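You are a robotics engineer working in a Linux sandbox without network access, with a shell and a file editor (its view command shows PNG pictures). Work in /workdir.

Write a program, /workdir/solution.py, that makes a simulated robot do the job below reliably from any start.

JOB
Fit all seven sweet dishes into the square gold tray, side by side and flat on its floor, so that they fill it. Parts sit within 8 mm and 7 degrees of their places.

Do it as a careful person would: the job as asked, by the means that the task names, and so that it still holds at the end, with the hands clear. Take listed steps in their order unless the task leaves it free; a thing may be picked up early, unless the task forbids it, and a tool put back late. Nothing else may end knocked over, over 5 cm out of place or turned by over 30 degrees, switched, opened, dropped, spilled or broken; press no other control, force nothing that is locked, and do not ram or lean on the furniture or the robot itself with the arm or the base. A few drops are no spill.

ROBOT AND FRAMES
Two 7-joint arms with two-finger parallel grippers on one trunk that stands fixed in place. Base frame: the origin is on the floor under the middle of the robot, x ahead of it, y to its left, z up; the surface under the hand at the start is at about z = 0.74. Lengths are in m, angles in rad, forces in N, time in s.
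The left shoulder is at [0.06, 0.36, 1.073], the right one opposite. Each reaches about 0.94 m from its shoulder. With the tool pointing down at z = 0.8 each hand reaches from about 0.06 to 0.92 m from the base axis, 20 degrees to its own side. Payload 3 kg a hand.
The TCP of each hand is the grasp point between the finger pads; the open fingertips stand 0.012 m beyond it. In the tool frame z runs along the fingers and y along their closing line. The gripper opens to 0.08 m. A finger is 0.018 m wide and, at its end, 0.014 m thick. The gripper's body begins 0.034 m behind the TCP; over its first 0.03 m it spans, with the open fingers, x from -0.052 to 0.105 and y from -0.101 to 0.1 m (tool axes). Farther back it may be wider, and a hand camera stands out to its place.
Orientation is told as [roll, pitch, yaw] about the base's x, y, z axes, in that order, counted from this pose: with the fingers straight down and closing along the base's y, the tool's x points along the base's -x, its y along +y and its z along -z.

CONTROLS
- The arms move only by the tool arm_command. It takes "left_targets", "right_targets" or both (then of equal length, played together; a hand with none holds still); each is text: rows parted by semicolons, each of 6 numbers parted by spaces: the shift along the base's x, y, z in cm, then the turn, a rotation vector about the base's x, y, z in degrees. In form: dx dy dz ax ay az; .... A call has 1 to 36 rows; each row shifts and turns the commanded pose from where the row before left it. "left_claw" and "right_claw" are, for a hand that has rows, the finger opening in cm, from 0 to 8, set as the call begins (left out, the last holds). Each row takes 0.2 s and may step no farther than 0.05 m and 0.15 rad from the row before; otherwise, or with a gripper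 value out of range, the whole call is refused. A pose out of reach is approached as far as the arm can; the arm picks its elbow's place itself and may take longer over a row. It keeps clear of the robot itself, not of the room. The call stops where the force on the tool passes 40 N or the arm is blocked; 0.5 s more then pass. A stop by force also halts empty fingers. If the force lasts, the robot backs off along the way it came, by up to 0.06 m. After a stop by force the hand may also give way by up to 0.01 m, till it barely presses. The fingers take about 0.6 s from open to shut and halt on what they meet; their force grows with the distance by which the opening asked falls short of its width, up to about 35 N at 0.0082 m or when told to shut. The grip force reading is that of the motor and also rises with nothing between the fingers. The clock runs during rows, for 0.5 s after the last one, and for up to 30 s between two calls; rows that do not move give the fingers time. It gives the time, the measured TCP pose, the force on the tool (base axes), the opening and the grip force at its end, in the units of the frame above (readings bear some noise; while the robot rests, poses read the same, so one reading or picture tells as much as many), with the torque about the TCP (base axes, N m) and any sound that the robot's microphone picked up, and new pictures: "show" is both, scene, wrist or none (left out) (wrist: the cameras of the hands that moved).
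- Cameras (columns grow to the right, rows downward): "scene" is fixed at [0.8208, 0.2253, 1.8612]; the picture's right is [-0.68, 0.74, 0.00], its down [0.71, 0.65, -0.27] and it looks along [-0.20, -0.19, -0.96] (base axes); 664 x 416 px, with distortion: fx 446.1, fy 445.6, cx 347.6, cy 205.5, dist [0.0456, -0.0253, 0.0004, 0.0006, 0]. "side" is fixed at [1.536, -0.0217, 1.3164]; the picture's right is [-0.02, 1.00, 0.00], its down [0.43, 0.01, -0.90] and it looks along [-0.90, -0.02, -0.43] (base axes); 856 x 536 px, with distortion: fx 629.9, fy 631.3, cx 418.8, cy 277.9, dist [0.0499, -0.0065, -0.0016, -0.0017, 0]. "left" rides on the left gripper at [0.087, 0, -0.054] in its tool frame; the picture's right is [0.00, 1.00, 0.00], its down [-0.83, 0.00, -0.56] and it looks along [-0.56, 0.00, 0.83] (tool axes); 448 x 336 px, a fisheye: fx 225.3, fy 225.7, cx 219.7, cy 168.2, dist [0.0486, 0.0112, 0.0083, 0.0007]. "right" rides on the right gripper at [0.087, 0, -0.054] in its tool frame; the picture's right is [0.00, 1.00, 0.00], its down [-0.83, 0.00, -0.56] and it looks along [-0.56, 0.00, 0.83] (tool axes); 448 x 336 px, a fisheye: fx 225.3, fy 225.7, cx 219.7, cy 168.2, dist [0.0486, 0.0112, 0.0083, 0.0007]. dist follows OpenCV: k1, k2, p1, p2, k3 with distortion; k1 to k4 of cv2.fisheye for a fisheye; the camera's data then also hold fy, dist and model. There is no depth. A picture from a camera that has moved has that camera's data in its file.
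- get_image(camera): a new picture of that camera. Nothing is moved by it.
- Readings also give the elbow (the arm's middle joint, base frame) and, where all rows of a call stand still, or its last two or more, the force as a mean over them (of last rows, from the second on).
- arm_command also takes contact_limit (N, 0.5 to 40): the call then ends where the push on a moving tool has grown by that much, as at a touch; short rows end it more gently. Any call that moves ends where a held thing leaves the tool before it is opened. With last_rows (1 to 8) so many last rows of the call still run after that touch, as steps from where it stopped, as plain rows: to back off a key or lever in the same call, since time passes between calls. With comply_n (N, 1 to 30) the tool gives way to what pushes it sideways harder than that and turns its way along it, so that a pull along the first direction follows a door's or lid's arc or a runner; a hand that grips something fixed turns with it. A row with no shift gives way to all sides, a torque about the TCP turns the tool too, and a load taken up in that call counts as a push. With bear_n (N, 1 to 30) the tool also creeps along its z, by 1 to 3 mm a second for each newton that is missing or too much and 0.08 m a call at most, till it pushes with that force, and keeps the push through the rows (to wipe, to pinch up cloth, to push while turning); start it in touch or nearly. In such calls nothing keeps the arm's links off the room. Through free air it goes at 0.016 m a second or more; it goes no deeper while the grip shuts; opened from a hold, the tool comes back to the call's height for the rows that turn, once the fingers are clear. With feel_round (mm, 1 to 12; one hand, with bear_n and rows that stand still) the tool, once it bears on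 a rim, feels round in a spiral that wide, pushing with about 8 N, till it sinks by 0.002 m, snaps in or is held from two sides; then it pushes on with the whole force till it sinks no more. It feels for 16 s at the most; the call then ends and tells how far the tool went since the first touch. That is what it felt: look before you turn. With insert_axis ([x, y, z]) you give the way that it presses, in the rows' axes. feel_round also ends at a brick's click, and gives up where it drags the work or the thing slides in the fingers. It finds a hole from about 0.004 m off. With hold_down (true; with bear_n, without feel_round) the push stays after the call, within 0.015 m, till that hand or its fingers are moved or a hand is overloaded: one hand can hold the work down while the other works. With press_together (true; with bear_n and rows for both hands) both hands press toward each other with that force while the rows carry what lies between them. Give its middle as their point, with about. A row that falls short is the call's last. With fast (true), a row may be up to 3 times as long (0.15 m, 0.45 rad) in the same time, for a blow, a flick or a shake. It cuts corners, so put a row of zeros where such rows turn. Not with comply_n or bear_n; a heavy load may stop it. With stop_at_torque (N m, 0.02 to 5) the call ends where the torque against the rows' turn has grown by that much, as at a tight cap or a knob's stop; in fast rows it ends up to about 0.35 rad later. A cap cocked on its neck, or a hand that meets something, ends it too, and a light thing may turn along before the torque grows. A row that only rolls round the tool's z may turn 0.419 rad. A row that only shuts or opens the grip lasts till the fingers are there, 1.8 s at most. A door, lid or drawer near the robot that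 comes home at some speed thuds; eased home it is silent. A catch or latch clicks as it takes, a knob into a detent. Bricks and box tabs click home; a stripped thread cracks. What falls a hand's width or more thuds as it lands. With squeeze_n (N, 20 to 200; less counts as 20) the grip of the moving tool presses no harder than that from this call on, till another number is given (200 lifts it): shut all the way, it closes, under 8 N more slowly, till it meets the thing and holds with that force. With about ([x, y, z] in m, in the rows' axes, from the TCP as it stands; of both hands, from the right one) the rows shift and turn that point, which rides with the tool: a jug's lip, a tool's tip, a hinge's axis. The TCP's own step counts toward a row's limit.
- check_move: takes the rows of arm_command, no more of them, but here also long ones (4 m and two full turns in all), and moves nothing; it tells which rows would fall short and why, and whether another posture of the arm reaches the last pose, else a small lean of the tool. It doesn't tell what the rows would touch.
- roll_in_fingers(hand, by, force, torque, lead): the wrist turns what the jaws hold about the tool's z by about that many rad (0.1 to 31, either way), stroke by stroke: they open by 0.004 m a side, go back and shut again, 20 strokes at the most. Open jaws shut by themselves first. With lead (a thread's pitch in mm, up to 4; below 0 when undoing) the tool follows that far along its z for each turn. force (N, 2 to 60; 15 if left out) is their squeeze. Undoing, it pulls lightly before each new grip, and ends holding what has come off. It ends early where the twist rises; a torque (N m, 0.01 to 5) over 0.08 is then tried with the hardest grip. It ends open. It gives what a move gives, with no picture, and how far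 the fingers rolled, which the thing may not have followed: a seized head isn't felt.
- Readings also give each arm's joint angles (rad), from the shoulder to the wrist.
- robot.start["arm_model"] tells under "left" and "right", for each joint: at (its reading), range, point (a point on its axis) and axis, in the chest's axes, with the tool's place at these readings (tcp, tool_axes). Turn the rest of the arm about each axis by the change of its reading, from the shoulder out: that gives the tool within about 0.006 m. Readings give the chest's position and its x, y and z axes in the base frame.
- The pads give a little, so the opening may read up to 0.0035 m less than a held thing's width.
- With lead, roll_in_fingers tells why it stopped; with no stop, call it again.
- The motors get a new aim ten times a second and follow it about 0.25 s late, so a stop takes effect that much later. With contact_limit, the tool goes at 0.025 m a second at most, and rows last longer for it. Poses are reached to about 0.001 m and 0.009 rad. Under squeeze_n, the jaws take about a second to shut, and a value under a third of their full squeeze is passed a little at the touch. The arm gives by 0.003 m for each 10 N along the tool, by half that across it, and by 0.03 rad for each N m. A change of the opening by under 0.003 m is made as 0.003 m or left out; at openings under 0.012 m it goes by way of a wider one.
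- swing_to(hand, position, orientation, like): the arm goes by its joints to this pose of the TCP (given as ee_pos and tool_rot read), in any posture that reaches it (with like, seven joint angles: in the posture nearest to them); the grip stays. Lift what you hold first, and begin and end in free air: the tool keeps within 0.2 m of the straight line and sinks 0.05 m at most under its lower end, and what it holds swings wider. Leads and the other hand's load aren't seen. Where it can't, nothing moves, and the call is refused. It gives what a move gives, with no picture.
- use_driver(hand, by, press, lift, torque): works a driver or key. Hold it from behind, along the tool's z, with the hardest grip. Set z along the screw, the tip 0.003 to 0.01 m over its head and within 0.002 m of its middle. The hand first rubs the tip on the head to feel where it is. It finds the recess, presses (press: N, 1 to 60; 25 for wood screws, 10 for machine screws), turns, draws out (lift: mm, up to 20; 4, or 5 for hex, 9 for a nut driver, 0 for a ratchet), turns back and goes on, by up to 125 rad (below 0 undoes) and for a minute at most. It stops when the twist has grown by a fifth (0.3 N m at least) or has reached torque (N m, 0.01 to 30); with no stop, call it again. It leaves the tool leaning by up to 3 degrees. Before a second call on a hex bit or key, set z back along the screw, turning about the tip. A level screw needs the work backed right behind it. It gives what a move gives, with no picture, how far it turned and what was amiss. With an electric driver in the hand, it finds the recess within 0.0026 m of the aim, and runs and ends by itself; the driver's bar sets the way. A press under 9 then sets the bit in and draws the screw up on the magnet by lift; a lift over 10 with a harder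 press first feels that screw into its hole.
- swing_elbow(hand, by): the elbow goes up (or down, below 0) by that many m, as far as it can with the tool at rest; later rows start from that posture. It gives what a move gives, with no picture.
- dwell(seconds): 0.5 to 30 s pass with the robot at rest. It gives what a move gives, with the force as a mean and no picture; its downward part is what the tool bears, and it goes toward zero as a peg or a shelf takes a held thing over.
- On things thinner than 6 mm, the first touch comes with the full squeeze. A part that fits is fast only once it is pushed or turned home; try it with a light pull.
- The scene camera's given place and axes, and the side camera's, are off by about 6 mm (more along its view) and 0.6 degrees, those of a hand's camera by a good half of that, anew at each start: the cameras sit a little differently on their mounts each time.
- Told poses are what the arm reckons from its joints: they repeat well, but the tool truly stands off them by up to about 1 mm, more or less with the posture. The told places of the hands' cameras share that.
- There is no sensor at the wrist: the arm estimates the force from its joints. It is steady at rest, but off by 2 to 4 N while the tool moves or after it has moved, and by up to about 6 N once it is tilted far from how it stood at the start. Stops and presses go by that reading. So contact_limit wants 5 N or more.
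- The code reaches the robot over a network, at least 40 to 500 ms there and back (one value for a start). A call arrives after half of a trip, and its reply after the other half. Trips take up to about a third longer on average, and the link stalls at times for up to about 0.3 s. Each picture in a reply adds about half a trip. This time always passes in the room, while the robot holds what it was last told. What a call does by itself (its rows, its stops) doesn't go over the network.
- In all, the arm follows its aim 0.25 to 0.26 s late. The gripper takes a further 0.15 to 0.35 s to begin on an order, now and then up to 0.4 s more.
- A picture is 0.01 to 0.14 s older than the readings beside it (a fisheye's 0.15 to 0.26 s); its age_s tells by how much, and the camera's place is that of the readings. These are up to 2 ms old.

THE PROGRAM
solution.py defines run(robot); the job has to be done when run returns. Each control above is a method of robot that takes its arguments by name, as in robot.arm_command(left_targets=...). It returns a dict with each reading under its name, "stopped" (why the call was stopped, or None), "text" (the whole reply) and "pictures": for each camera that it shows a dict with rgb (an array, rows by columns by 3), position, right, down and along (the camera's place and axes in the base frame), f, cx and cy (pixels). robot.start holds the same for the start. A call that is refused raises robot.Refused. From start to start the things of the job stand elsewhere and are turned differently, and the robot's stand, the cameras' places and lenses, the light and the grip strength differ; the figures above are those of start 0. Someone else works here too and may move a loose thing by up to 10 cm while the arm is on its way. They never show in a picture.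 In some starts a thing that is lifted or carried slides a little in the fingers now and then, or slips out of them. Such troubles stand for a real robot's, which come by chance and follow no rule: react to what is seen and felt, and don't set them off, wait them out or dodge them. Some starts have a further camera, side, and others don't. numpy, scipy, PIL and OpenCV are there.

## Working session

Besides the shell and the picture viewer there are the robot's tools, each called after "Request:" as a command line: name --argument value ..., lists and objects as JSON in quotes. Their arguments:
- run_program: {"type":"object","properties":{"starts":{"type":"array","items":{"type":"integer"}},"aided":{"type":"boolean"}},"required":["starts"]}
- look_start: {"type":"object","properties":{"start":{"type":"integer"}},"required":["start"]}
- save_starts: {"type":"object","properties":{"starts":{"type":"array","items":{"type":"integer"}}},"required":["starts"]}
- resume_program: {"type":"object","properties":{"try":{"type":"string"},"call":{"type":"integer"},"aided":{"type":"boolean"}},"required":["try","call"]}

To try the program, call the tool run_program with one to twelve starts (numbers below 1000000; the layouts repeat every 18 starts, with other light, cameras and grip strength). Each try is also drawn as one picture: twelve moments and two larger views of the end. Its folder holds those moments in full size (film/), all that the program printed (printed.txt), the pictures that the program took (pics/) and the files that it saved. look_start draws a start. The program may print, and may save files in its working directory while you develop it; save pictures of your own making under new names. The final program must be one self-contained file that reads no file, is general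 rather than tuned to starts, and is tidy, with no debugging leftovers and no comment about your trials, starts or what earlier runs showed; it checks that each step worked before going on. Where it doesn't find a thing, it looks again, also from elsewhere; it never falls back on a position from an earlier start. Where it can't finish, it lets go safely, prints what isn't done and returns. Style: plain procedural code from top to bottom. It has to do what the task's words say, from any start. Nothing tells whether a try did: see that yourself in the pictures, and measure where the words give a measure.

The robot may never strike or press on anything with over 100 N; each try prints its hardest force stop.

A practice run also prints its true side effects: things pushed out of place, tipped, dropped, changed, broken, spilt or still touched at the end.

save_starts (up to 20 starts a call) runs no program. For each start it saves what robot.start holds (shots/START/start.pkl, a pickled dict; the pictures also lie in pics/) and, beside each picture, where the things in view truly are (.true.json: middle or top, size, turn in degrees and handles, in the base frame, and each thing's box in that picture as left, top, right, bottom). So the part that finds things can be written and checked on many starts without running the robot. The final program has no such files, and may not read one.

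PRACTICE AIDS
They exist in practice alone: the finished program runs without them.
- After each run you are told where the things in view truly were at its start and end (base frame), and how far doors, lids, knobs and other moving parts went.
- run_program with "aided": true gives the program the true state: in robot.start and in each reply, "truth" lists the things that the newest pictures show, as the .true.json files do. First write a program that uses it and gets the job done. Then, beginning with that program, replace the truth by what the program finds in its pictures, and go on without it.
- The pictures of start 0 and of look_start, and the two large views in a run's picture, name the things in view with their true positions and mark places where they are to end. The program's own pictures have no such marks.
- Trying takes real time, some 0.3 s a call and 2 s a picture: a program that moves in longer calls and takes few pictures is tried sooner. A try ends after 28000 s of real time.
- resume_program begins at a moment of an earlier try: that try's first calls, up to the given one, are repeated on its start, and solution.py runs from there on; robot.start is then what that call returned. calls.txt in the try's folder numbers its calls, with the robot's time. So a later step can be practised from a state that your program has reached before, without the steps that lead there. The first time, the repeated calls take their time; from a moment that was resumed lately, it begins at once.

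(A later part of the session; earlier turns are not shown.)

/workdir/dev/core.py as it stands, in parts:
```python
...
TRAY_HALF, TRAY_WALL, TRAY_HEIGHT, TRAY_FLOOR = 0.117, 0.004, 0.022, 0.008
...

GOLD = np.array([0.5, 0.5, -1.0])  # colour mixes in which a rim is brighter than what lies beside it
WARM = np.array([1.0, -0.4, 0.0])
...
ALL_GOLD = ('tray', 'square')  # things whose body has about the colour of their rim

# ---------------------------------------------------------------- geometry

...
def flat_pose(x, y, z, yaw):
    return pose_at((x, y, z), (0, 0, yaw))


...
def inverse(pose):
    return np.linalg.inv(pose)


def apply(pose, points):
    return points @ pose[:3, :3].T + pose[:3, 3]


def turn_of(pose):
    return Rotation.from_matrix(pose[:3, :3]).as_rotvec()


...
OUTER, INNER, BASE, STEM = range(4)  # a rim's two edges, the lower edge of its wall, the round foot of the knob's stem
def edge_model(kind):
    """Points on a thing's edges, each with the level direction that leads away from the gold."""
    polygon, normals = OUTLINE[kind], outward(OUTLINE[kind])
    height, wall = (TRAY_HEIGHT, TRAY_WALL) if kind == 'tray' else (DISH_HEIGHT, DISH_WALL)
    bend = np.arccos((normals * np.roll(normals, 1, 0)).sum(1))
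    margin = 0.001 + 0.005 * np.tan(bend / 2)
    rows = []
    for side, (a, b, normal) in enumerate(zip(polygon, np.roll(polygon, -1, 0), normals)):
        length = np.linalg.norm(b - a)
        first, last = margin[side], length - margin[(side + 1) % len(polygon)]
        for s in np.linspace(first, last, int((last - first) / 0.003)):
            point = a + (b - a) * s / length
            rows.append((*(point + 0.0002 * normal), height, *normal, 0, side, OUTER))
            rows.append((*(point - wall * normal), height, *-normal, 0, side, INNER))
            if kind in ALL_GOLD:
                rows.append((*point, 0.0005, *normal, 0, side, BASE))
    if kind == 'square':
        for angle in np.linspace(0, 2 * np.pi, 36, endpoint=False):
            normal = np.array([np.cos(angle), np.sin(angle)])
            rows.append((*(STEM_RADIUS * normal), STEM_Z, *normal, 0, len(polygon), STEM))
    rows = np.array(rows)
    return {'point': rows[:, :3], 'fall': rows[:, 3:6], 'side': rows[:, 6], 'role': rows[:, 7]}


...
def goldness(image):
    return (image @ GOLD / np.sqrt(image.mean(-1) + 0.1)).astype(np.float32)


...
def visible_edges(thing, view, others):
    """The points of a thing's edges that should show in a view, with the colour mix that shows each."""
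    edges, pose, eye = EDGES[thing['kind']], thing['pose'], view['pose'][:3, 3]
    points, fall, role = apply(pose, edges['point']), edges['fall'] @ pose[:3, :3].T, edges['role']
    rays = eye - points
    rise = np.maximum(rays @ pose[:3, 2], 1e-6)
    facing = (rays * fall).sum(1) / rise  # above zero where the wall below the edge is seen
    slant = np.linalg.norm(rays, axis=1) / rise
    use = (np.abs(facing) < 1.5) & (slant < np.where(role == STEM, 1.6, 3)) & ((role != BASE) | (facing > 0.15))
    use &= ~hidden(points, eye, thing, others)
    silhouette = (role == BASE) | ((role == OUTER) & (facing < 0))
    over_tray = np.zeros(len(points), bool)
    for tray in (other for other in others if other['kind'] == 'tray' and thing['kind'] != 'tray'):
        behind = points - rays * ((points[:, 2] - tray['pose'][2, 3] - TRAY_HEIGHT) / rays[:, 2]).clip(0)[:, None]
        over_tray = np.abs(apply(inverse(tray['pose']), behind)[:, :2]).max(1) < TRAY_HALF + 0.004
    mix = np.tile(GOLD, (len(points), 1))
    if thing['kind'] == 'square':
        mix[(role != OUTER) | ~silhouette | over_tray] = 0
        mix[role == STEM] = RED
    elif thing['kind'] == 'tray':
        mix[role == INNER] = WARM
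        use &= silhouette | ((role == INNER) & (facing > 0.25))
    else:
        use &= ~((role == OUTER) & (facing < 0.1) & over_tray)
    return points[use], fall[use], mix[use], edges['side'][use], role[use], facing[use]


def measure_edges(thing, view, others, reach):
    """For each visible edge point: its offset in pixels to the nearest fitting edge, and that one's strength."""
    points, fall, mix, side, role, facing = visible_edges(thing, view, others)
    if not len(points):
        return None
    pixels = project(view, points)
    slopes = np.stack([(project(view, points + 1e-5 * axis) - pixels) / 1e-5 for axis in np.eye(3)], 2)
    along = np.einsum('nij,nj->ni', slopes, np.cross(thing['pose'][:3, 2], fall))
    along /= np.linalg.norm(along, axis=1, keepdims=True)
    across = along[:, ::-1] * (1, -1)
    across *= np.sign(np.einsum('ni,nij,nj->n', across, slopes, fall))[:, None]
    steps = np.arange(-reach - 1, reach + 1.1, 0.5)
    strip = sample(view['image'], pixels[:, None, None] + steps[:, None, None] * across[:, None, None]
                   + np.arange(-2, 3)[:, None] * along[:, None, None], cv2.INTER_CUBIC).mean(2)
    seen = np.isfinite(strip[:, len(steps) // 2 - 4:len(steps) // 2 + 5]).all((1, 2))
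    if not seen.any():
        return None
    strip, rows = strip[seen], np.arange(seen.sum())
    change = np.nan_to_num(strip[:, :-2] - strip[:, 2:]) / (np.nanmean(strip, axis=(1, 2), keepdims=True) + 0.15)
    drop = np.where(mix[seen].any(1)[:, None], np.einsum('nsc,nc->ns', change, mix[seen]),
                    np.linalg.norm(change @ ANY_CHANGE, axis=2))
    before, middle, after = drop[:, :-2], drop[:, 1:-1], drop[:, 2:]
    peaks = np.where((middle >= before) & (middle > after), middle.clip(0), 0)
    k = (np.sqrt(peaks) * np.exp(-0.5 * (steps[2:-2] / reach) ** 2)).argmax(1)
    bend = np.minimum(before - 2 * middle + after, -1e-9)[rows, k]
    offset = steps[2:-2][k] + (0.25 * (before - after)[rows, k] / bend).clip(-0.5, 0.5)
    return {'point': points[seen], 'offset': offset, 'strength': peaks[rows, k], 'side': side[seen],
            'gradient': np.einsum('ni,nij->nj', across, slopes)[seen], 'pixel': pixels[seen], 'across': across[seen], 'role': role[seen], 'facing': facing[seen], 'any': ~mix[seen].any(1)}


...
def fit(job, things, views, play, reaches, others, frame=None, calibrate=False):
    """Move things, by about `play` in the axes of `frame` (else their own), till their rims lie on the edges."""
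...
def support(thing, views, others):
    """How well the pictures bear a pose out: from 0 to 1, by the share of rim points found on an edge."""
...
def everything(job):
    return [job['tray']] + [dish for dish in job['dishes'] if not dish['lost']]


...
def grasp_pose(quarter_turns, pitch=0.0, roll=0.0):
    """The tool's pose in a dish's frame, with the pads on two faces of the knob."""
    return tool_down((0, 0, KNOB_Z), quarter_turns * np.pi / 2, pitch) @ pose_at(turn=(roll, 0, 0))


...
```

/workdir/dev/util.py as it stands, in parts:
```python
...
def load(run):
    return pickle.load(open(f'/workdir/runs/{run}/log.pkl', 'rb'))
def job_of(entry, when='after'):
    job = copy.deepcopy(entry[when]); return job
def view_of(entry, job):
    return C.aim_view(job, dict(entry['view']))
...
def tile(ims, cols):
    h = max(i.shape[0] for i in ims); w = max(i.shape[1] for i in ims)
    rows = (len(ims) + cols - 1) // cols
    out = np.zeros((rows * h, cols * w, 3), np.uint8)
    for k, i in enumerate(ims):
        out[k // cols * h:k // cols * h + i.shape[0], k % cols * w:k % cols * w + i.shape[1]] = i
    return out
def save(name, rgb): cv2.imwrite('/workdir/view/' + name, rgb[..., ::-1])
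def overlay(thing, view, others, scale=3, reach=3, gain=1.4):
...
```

View /workdir/view/sq.png

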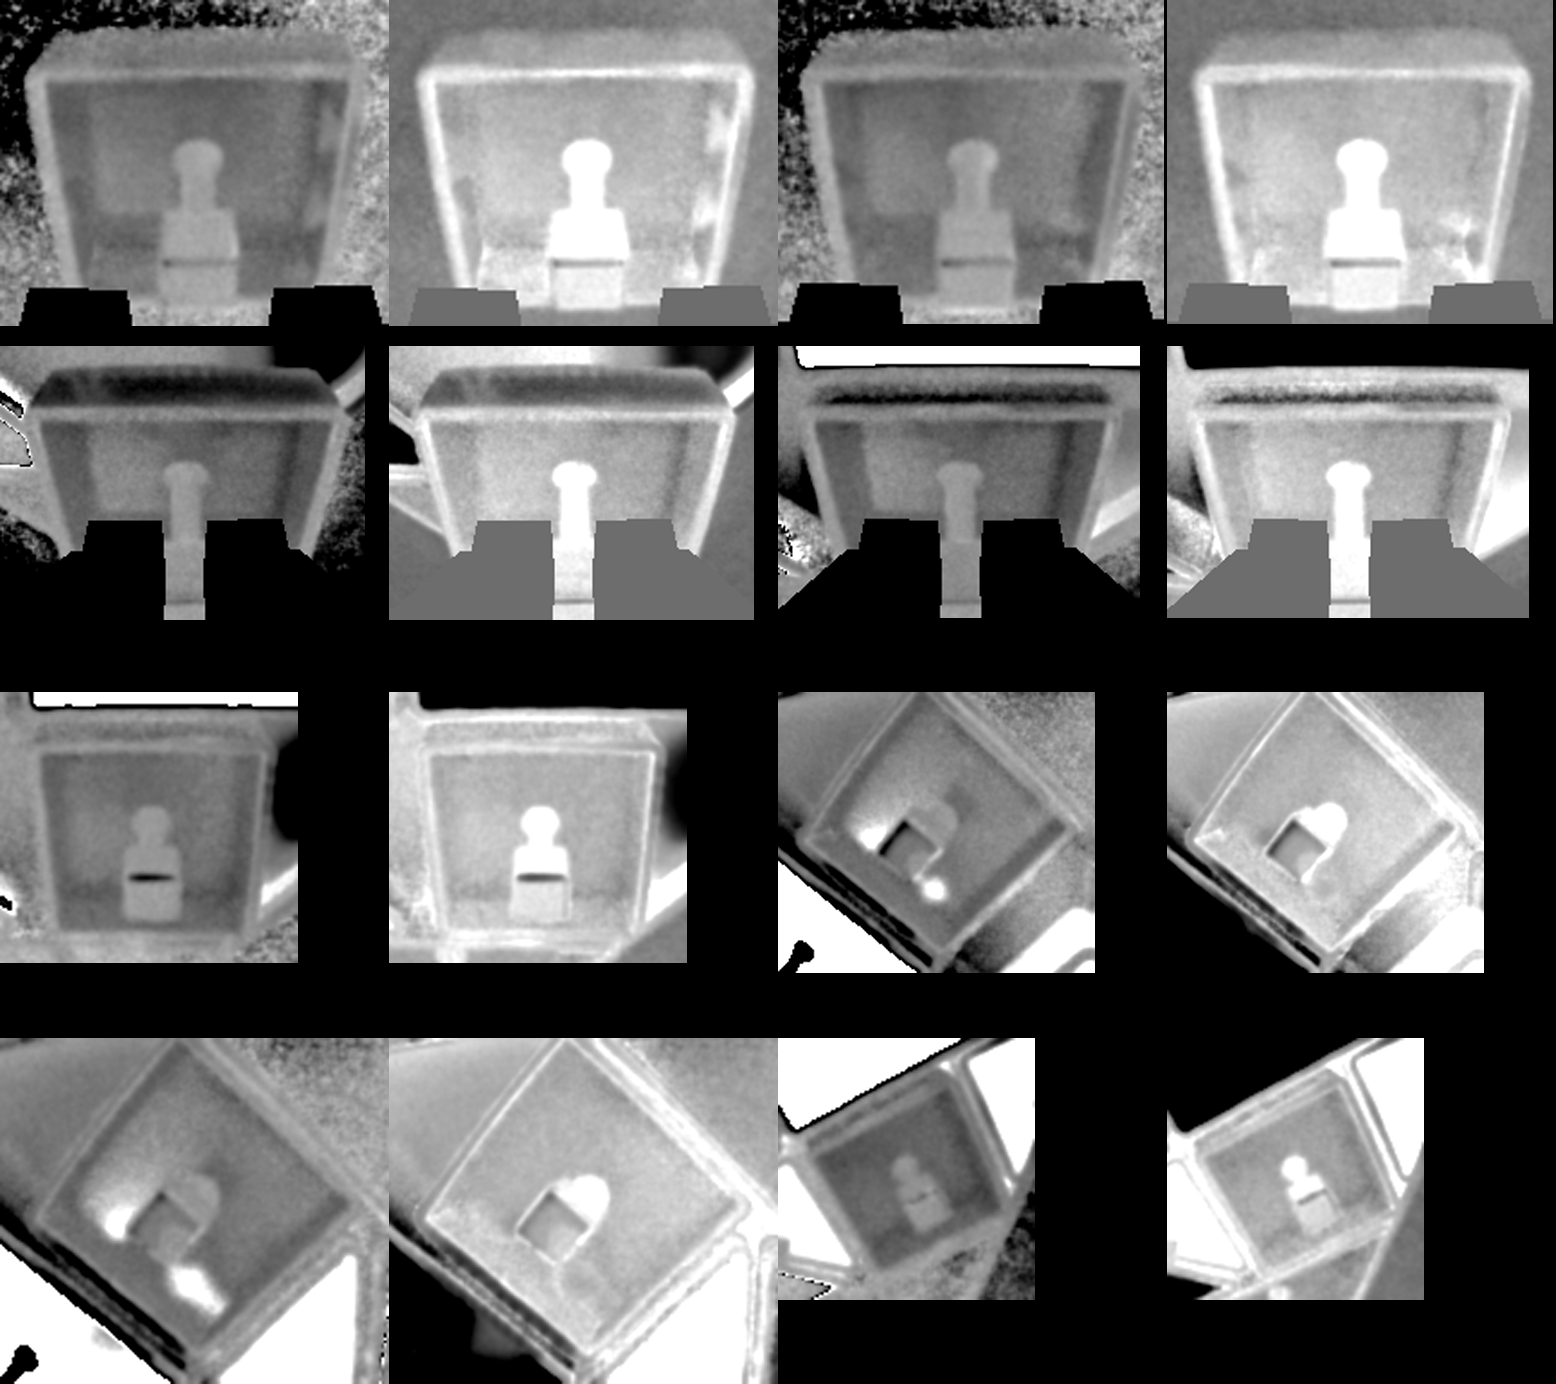

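```bash
cd /workdir && python3 - <<'EOF'
s = open('dev/core.py').read()
old = s[s.index("GOLD = np.array([0.5"):s.index("# ---------------------------------------------------------------- geometry")]
s = s.replace(old, "\n")
s = s.replace("""            if kind in ALL_GOLD:
                rows.append((*point, 0.0005, *normal, 0, side, BASE))
""", """            if kind == 'tray':
                rows.append((*point, 0.0005, *normal, 0, side, BASE))
""")
s = s.replace("""    return (image @ GOLD / np.sqrt(image.mean(-1) + 0.1)).astype(np.float32)
""", """    return (image @ (0.5, 0.5, -1.0) / np.sqrt(image.mean(-1) + 0.1)).astype(np.float32)
""")
old = s[s.index("    silhouette = (role == BASE)"):s.index("def measure_edges(")]
new = '''    over_tray = np.zeros(len(points), bool)
    for tray in (other for other in others if other['kind'] == 'tray' and thing['kind'] != 'tray'):
        behind = points - rays * ((points[:, 2] - tray['pose'][2, 3] - TRAY_HEIGHT) / rays[:, 2])[:, None]
        over_tray = np.abs(apply(inverse(tray['pose']), behind)[:, :2]).max(1) < TRAY_HALF + 0.004
    silhouette = (role == BASE) | ((role == OUTER) & (facing < 0.1))
    use &= ~(silhouette & over_tray)
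    channel = np.full(len(points), GOLD)
    if thing['kind'] == 'square':
        channel[~silhouette] = HUE
    if thing['kind'] == 'tray':
        channel[~silhouette] = WARM
        use &= silhouette | ((role == INNER) & (facing > 0.25))
    return points[use], fall[use], channel[use], edges['side'][use], role[use], facing[use]


GOLD, WARM, HUE = range(3)


def colour_channels(strips):
    """Measures in which gold exceeds what lies beside it: grey or a glaze, shaded gold, the yellow glaze."""
    red, green, blue = np.moveaxis(strips, 2, 0)
    light = np.nanmean(strips, axis=(1, 2))[:, None] + 0.15
    return np.stack([((red + green) / 2 - blue) / light, (red - 0.4 * green) / light,
                     HG * (red - green) / (np.abs(red - blue) + 0.02) + HL * (red + green) / 2 / light])
HG, HL = 1.5, 0.0

'''
s = s.replace(old, new)
s = s.replace("points, fall, mix, side, role, facing = visible_edges", "points, fall, channel, side, role, facing = visible_edges")
old = s[s.index("    change = np.nan_to_num(strip[:, :-2]"):s.index("    before, middle, after = drop")]
s = s.replace(old, """    profile = colour_channels(strip)[channel[seen], rows]
    drop = np.nan_to_num(profile[:, :-2] - profile[:, 2:])
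""")
s = s.replace(", 'any': ~mix[seen].any(1)}", ", 'channel': channel[seen]}")
open('dev/core.py','w').write(s)
EOF
cat > /tmp/a.py <<'EOF'
import sys; sys.path.insert(0,'/workdir/dev')
from util import *
L = load('004_start0')
for C.HL in (0.0, 0.1, 0.25):
  ims=[]; print('HL', C.HL)
  for i in (35, 44, 47, 48, 49, 50, 51, 53, 54, 56, 62, 63):
    job = job_of(L[i], 'before'); v = view_of(L[i], job)
    sq = [d for d in job['dishes'] if d['kind']=='square'][0]; sq['lost']=False
    if i in (48,49,50):
        sq['pose'] = v['tool'] @ C.inverse(C.grasp_pose(3)); p0=sq['pose']
        C.fit(job,[sq],[v],C.IN_FINGERS,C.WIDE,C.everything(job),v['tool']); e = C.inverse(v['tool'])@sq['pose']@C.inverse(p0)@v['tool']
    else:
        if i>50: sq['pose']=C.flat_pose(0.7100,0.0234,0.7478,np.radians(45.0))
        if i in (53,54):
            job['dishes'][5]['pose']=L[i]['after']['dishes'][5]['pose']
        p0=sq['pose']; C.fit(job,[sq],[v],C.SLIDING,C.WIDE,C.everything(job)); e=sq['pose']-p0; e[:3,:3]=(C.inverse(p0)@sq['pose'])[:3,:3]
    ed=C.measure_edges(sq,v,C.everything(job),3)
    print(i,'sup %.2f'%C.support(sq,[v],C.everything(job)), np.round(e[:3,3]*1000,1), np.round(np.degrees(C.turn_of(e)),1), ed and [(r,int(n),int(m.sum()),round(float(np.median(ed['offset'][m])),2),round(float(np.median(ed['strength'][m])),3)) for r in range(4) for n in (0,1) for m in [(ed['role']==r)&((ed['facing']>0)==n)] if m.sum()])
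    ims.append(overlay(sq,v,C.everything(job),2 if i in (48,49,50) else 2.6)[:400,:420])
  if C.HL==0: save('sq.png', tile(ims, 4))
EOF
python3 /tmp/a.py
```

```text
HL 0.0
35 sup 0.82 [ 0.3  0.2 -0. ] [0.  0.  0.1] [(0, 0, 44, -0.67, 0.155), (0, 1, 21, -0.16, 0.024), (1, 0, 21, 0.11, 0.039), (1, 1, 44, 0.87, 0.044), (3, 0, 8, -0.17, 0.03), (3, 1, 17, 0.09, 0.045)]
44 sup 0.86 [ 0.3 -0.7 -0. ] [-0.   0.  -0.2] [(0, 0, 42, -0.19, 0.161), (0, 1, 21, -0.55, 0.024), (1, 0, 21, -0.29, 0.037), (1, 1, 42, 0.51, 0.042), (3, 0, 8, -0.17, 0.04), (3, 1, 17, 0.06, 0.041)]
47 sup 0.83 [ 0.4 -0.4 -0. ] [ 0.   0.  -0.3] [(0, 0, 44, -0.22, 0.162), (0, 1, 21, -1.04, 0.03), (1, 0, 21, 0.21, 0.039), (1, 1, 44, 0.51, 0.046), (3, 0, 8, -0.45, 0.04), (3, 1, 17, 0.14, 0.046)]
48 sup 0.91 [0.2 0.2 2.2] [-0.2  0.3  0.1] [(0, 0, 18, 0.04, 0.129), (0, 1, 21, 0.11, 0.049), (1, 0, 21, -0.08, 0.041), (1, 1, 28, 0.29, 0.043), (3, 0, 8, -0.24, 0.026), (3, 1, 17, -0.06, 0.044)]
49 sup 1.00 [0.  0.1 2. ] [ 0.  -0.2 -0.1] [(0, 0, 8, 0.03, 0.134), (0, 1, 21, -0.04, 0.059), (1, 0, 21, -0.1, 0.039), (1, 1, 28, 0.12, 0.044), (3, 0, 8, 0.32, 0.027), (3, 1, 17, 0.05, 0.043)]
50 sup 0.92 [ 1.  -0.1  1.6] [ 0.1 -0.6  0.1] [(0, 1, 21, 0.71, 0.086), (1, 0, 21, 0.82, 0.041), (1, 1, 28, 0.26, 0.045), (3, 0, 8, -0.27, 0.028), (3, 1, 17, -0.06, 0.039)]
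51 sup 0.87 [-0.1 -0.3 -0. ] [ 0.  -0.  -0.2] [(0, 1, 21, 0.02, 0.03), (1, 0, 21, 0.53, 0.034), (1, 1, 63, 0.66, 0.041), (3, 0, 8, -0.42, 0.023), (3, 1, 17, 0.03, 0.035)]
53 sup 0.46 [-1.2  0.1 -0. ] [-0.   0.  -0.6] [(1, 0, 20, 0.03, 0.045), (1, 1, 62, 0.21, 0.052), (3, 1, 15, 0.64, 0.032)]
54 sup 0.73 [-1.   0.1  0. ] [-0. -0. -0.] [(1, 0, 18, 0.25, 0.04), (1, 1, 61, 0.07, 0.054), (3, 0, 3, -3.5, 0.0), (3, 1, 16, -0.45, 0.028)]
56 sup 0.46 [-1.4  0.5 -0. ] [-0.   0.  -0.1] [(1, 0, 20, 0.17, 0.044), (1, 1, 62, 0.71, 0.038), (3, 1, 13, 0.61, 0.04)]
62 sup 0.81 [-0.9 -0.5 -0. ] [ 0. -0. -0.] [(0, 1, 21, 0.66, 0.037), (1, 0, 21, 1.1, 0.04), (1, 1, 63, 0.46, 0.041), (3, 0, 8, -0.42, 0.03), (3, 1, 17, -0.35, 0.038)]
63 sup 0.26 [-6.7  2.3  0. ] [-0.  -0.   2.2] [(0, 1, 5, 0.07, 0.092), (1, 0, 42, -0.37, 0.085), (1, 1, 42, -0.55, 0.016), (3, 0, 1, -2.92, 0.019), (3, 1, 17, -1.22, 0.01)]
HL 0.1
35 sup 0.69 [ 0.3  0.2 -0. ] [ 0.  -0.   0.7] [(0, 0, 44, -0.63, 0.156), (0, 1, 21, -0.47, 0.015), (1, 0, 21, 0.41, 0.035), (1, 1, 44, 0.97, 0.046), (3, 0, 8, -0.43, 0.03), (3, 1, 17, 0.38, 0.029)]
44 sup 0.72 [ 0.4 -0.7 -0. ] [ 0.   0.  -0.1] [(0, 0, 42, -0.21, 0.161), (0, 1, 21, -0.13, 0.017), (1, 0, 21, -0.21, 0.033), (1, 1, 42, 0.44, 0.047), (3, 0, 8, 0.11, 0.033), (3, 1, 17, 0.42, 0.027)]
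47 sup 0.88 [ 0.5 -0.5 -0. ] [ 0.   0.  -0.1] [(0, 0, 44, -0.26, 0.162), (0, 1, 21, 0.24, 0.018), (1, 0, 21, 0.26, 0.038), (1, 1, 44, 0.51, 0.047), (3, 0, 8, 0.06, 0.033), (3, 1, 17, 0.08, 0.032)]
48 sup 0.92 [0.1 0.2 2.3] [-0.2  0.6 -0. ] [(0, 0, 17, 0.04, 0.131), (0, 1, 21, 0.28, 0.049), (1, 0, 21, 0.23, 0.042), (1, 1, 28, 0.21, 0.05), (3, 0, 8, -0.04, 0.022), (3, 1, 17, 0.13, 0.036)]
49 sup 1.00 [-0.   0.1  2. ] [-0.  0. -0.] [(0, 0, 9, 0.04, 0.133), (0, 1, 21, 0.0, 0.064), (1, 0, 21, -0.06, 0.037), (1, 1, 28, 0.11, 0.051), (3, 0, 8, 0.46, 0.026), (3, 1, 17, 0.06, 0.036)]
50 sup 0.97 [ 0.7 -0.   1.7] [ 0.  -0.2  0.1] [(0, 1, 21, 0.23, 0.093), (1, 0, 21, 0.53, 0.036), (1, 1, 28, 0.13, 0.053), (3, 0, 8, -0.11, 0.022), (3, 1, 17, 0.02, 0.032)]
51 sup 0.80 [-0.1 -0.2 -0. ] [ 0.  -0.   0.1] [(0, 1, 21, -0.47, 0.051), (1, 0, 21, 0.17, 0.045), (1, 1, 63, 0.27, 0.045), (3, 0, 8, 1.22, 0.017), (3, 1, 17, 0.48, 0.022)]
53 sup 0.54 [-1.2 -0.1 -0. ] [-0.   0.  -0.3] [(1, 0, 19, 0.03, 0.05), (1, 1, 62, 0.42, 0.041), (3, 1, 15, 0.92, 0.021)]
54 sup 0.72 [-1.  -0.1  0. ] [-0.  -0.   0.1] [(1, 0, 18, 0.29, 0.048), (1, 1, 61, -0.1, 0.051), (3, 0, 3, -3.5, 0.0), (3, 1, 16, -0.94, 0.024)]
56 sup 0.44 [-0.7  0.7 -0. ] [-0.  -0.  -0.1] [(1, 0, 20, -0.07, 0.05), (1, 1, 62, 0.9, 0.035), (3, 1, 13, 0.49, 0.029)]
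62 sup 0.85 [-0.3 -0.4  0. ] [ 0.  -0.  -0.1] [(0, 1, 21, 0.02, 0.063), (1, 0, 21, 0.13, 0.049), (1, 1, 63, -0.34, 0.051), (3, 0, 8, -1.01, 0.02), (3, 1, 17, -0.51, 0.023)]
63 sup 0.45 [-0.1 -0.7  0. ] [-0.  -0.  -0.7] [(0, 1, 42, -0.19, 0.07), (1, 0, 42, -0.57, 0.058), (1, 1, 42, -0.76, 0.046), (3, 0, 1, 1.85, 0.008), (3, 1, 17, 1.28, 0.012)]
HL 0.25
35 sup 0.57 [ 0.5  0.5 -0. ] [0.  0.  0.5] [(0, 0, 44, -0.53, 0.156), (0, 1, 21, -0.35, 0.012), (1, 0, 21, 0.7, 0.035), (1, 1, 44, 0.12, 0.063), (3, 0, 8, -0.93, 0.029), (3, 1, 17, -1.2, 0.023)]
44 sup 0.52 [ 0.4 -0.6 -0. ] [-0.  0. -0.] [(0, 0, 42, -0.14, 0.162), (0, 1, 21, 0.2, 0.018), (1, 0, 21, -0.29, 0.026), (1, 1, 42, -0.16, 0.063), (3, 0, 8, 0.37, 0.03), (3, 1, 17, 1.09, 0.022)]
47 sup 0.61 [ 0.6 -0.4 -0. ] [ 0.   0.  -0.1] [(0, 0, 44, -0.3, 0.162), (0, 1, 21, 0.42, 0.013), (1, 0, 21, 0.52, 0.041), (1, 1, 44, 0.16, 0.063), (3, 0, 8, 0.81, 0.031), (3, 1, 17, 0.87, 0.018)]
48 sup 0.79 [0.1 0.2 2.4] [-0.2  0.6 -0. ] [(0, 0, 17, 0.04, 0.127), (0, 1, 21, 0.46, 0.052), (1, 0, 21, 0.3, 0.044), (1, 1, 28, 0.18, 0.055), (3, 0, 8, 0.2, 0.015), (3, 1, 17, 0.34, 0.032)]
49 sup 0.86 [-0.   0.1  2. ] [-0.   0.1 -0. ] [(0, 0, 9, 0.01, 0.133), (0, 1, 21, 0.16, 0.068), (1, 0, 21, 0.1, 0.038), (1, 1, 28, 0.07, 0.056), (3, 0, 8, 0.45, 0.024), (3, 1, 17, 0.36, 0.027)]
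50 sup 0.88 [0.6 0.  1.7] [ 0.  -0.1 -0. ] [(0, 1, 21, 0.31, 0.14), (1, 0, 21, 0.39, 0.04), (1, 1, 28, 0.04, 0.064), (3, 0, 8, -0.08, 0.015), (3, 1, 17, 0.54, 0.025)]
51 sup 0.51 [0.3 0.3 0. ] [ 0.  -0.  -0.2] [(0, 1, 21, -0.72, 0.087), (1, 0, 21, 0.07, 0.064), (1, 1, 63, -0.1, 0.08), (3, 0, 8, 1.49, 0.017), (3, 1, 17, -1.25, 0.015)]
53 sup 0.58 [-0.3  0.7  0. ] [ 0.  -0.  -0.2] [(1, 0, 19, -0.2, 0.073), (1, 1, 61, -0.08, 0.063), (3, 1, 15, 0.72, 0.019)]
54 sup 0.56 [-1.  -0.3 -0. ] [-0.  -0.  -0.1] [(1, 0, 18, 0.03, 0.069), (1, 1, 61, -0.25, 0.064), (3, 0, 3, -3.5, 0.0), (3, 1, 16, -0.8, 0.019)]
56 sup 0.51 [-0.1  0.7  0. ] [ 0.  -0.  -0.3] [(1, 0, 19, -0.29, 0.074), (1, 1, 62, 0.02, 0.04), (3, 1, 13, -0.01, 0.027)]
62 sup 0.45 [ 0.1 -0.2  0. ] [-0.   0.  -0.1] [(0, 1, 21, -0.32, 0.129), (1, 0, 21, -0.33, 0.086), (1, 1, 63, -0.4, 0.082), (3, 0, 8, -0.39, 0.021), (3, 1, 17, -1.6, 0.016)]
63 sup 0.50 [ 0.6 -0.1  0. ] [-0.  -0.  -0.1] [(0, 1, 42, -0.34, 0.138), (1, 0, 42, -0.6, 0.121), (1, 1, 42, -0.06, 0.146), (3, 0, 1, 1.46, 0.009), (3, 1, 17, -2.42, 0.017)]
```

View /workdir/view/sq.png

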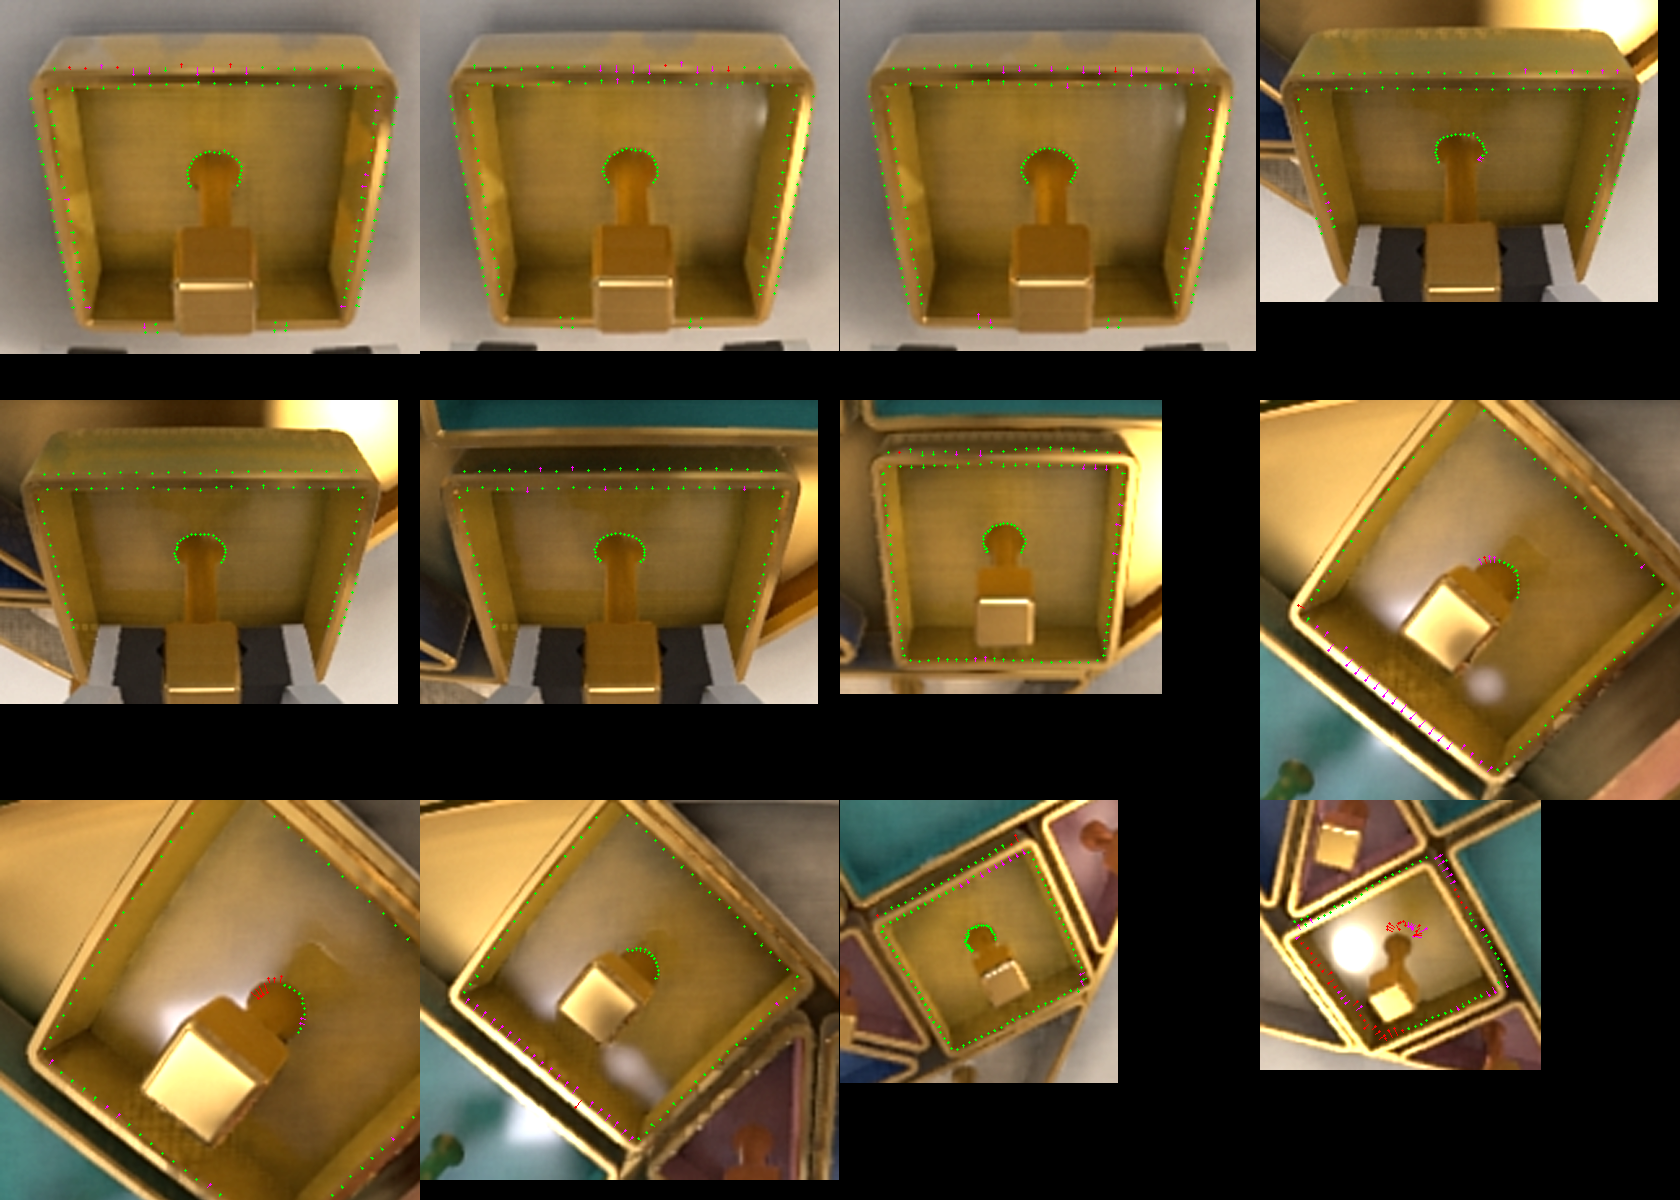

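```bash
cd /workdir && python3 - <<'EOF'
s = open('dev/core.py').read()
old = s[s.index("    channel = np.full(len(points), GOLD)"):s.index("def measure_edges(")]
new = '''    gains = np.tile((1.0, 0, 0, 0), (len(points), 1))
    if thing['kind'] == 'square':
        gains[~silhouette] = (0, GW, GH, 0)
        gains[role == STEM] = (0, 0, 0, 1)
    if thing['kind'] == 'tray':
        gains[~silhouette] = (0, 1, 0, 0)
        use &= silhouette | ((role == INNER) & (facing > 0.25))
    return points[use], fall[use], gains[use], edges['side'][use], role[use], facing[use]


def colour_channels(strips):
    """Measures in which gold exceeds what lies beside it: yellowness, brightness, hue and redness."""
    red, green, blue = np.moveaxis(strips, 2, 0)
    light = np.nanmean(strips, axis=(1, 2))[:, None] + 0.15
    return np.stack([((red + green) / 2 - blue) / light, (red - 0.4 * green) / light,
                     (red - green) / (np.abs(red - blue) + 0.02), (red - 1.3 * green) / light], 2)
GW, GH = 0.4, 1.5

'''
s = s.replace(old, new)
s = s.replace("points, fall, channel, side, role, facing = visible_edges", "points, fall, gains, side, role, facing = visible_edges")
old = s[s.index("    profile = colour_channels(strip)"):s.index("    before, middle, after = drop")]
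s = s.replace(old, """    profile = colour_channels(strip) * gains[seen, None]
    drop = np.nan_to_num(profile[:, :-2] - profile[:, 2:]).max(2)
""")
s = s.replace(", 'channel': channel[seen]}", "}")
open('dev/core.py','w').write(s)
EOF
sed -i 's/for C.HL in (0.0, 0.1, 0.25):/for C.GW in (0.2,0.35,0.6):/; s/print(.HL., C.HL)/print(C.GW)/; s/if C.HL==0/if C.GW==0.35/' /tmp/a.py; python3 /tmp/a.py | cut -c1-70
```

```text
0.2
35 sup 0.84 [ 0.4  0.2 -0. ] [ 0.   0.  -0.2] [(0, 0, 44, -0.68, 0.156
44 sup 0.77 [ 0.4 -0.7 -0. ] [ 0.   0.  -0.2] [(0, 0, 42, -0.23, 0.161
47 sup 0.77 [ 0.4 -0.4 -0. ] [ 0.   0.  -0.3] [(0, 0, 44, -0.24, 0.162
48 sup 0.92 [0.2 0.2 2.2] [-0.3 -0.   0.1] [(0, 0, 18, -0.0, 0.128), (
49 sup 0.98 [0.  0.1 2. ] [ 0.  -0.4 -0.1] [(0, 0, 8, 0.03, 0.132), (0
50 sup 0.93 [ 0.8 -0.1  1.6] [ 0.  -0.6  0.1] [(0, 1, 21, 0.68, 0.088)
51 sup 0.91 [0.3 0.1 0. ] [ 0.   0.  -0.2] [(0, 1, 21, -0.87, 0.038), 
53 sup 0.71 [-1.   0.7  0. ] [ 0.  -0.  -0.5] [(1, 0, 19, -0.47, 0.043
54 sup 0.63 [-0.9  0.1  0. ] [-0.  -0.   0.2] [(1, 0, 18, 0.09, 0.043)
56 sup 0.93 [-0.9  1.3  0. ] [ 0.  -0.  -0.3] [(1, 0, 20, -0.31, 0.044
62 sup 0.95 [ 0.3 -0.2  0. ] [0.  0.  0.1] [(0, 1, 21, -0.16, 0.064), 
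63 sup 0.80 [ 0.6 -0.2  0. ] [-0.  -0.  -0.1] [(0, 1, 42, -0.3, 0.089)
0.35
35 sup 0.89 [ 0.5  0.3 -0. ] [0. 0. 0.] [(0, 0, 44, -0.52, 0.155), (0,
44 sup 0.74 [ 0.4 -0.6 -0. ] [ 0.   0.  -0.1] [(0, 0, 42, -0.17, 0.161
47 sup 0.73 [ 0.4 -0.3 -0. ] [ 0.   0.  -0.2] [(0, 0, 44, -0.26, 0.161
48 sup 0.92 [0.2 0.2 2.2] [-0.3 -0.   0.1] [(0, 0, 18, -0.01, 0.128), 
49 sup 0.98 [0.1 0.1 2. ] [ 0.  -0.4 -0.2] [(0, 0, 8, 0.02, 0.132), (0
50 sup 0.95 [ 0.6 -0.   1.7] [ 0.1 -0.4  0.1] [(0, 1, 21, 0.12, 0.088)
51 sup 0.91 [0.2 0.2 0. ] [ 0.   0.  -0.2] [(0, 1, 21, -0.97, 0.069), 
53 sup 0.81 [-0.8  0.5  0. ] [ 0.   0.  -0.3] [(1, 0, 19, -0.64, 0.055
54 sup 0.54 [-0.7 -0.1  0. ] [ 0.  -0.  -0.3] [(1, 0, 18, -0.09, 0.067
56 sup 0.78 [-0.6  1.1  0. ] [ 0.  0. -0.] [(1, 0, 20, -0.8, 0.065), (
62 sup 0.95 [ 0.3 -0.2  0. ] [0.  0.  0.1] [(0, 1, 21, -0.18, 0.112), 
63 sup 0.94 [ 0.6 -0.2  0. ] [-0.  -0.  -0.1] [(0, 1, 42, -0.29, 0.147
0.6
35 sup 0.85 [ 0.5  0.4 -0. ] [0.  0.  0.2] [(0, 0, 44, -0.5, 0.155), (
44 sup 0.76 [ 0.4 -0.6 -0. ] [-0.   0.   0.1] [(0, 0, 42, -0.16, 0.162
47 sup 0.74 [ 0.4 -0.2 -0. ] [ 0.   0.  -0.1] [(0, 0, 44, -0.21, 0.162
48 sup 0.96 [0.3 0.2 2.1] [-0.2 -0.  -0. ] [(0, 0, 18, -0.03, 0.13), (
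49 sup 0.98 [0.1 0.1 1.9] [ 0.  -0.4 -0. ] [(0, 0, 9, -0.03, 0.131), (
50 sup 0.93 [0.6 0.  1.6] [ 0.1 -0.2  0. ] [(0, 1, 21, 0.07, 0.144), (
51 sup 0.85 [0.2 0.2 0. ] [ 0.   0.  -0.2] [(0, 1, 21, -1.13, 0.117), 
53 sup 0.81 [-0.6  0.3  0. ] [ 0.   0.  -0.5] [(1, 0, 19, -0.5, 0.1), 
54 sup 0.38 [-0.7  0.   0. ] [ 0.  -0.  -0.1] [(1, 0, 18, -0.16, 0.112
56 sup 0.86 [-0.5  0.9  0. ] [ 0.  0. -0.] [(1, 0, 20, -0.95, 0.104), 
62 sup 0.83 [ 0.3 -0.1  0. ] [-0.   0.  -0.1] [(0, 1, 21, -0.28, 0.193
63 sup 1.00 [ 0.6 -0.2  0. ] [-0.  -0.  -0.1] [(0, 1, 42, -0.3, 0.253)
```

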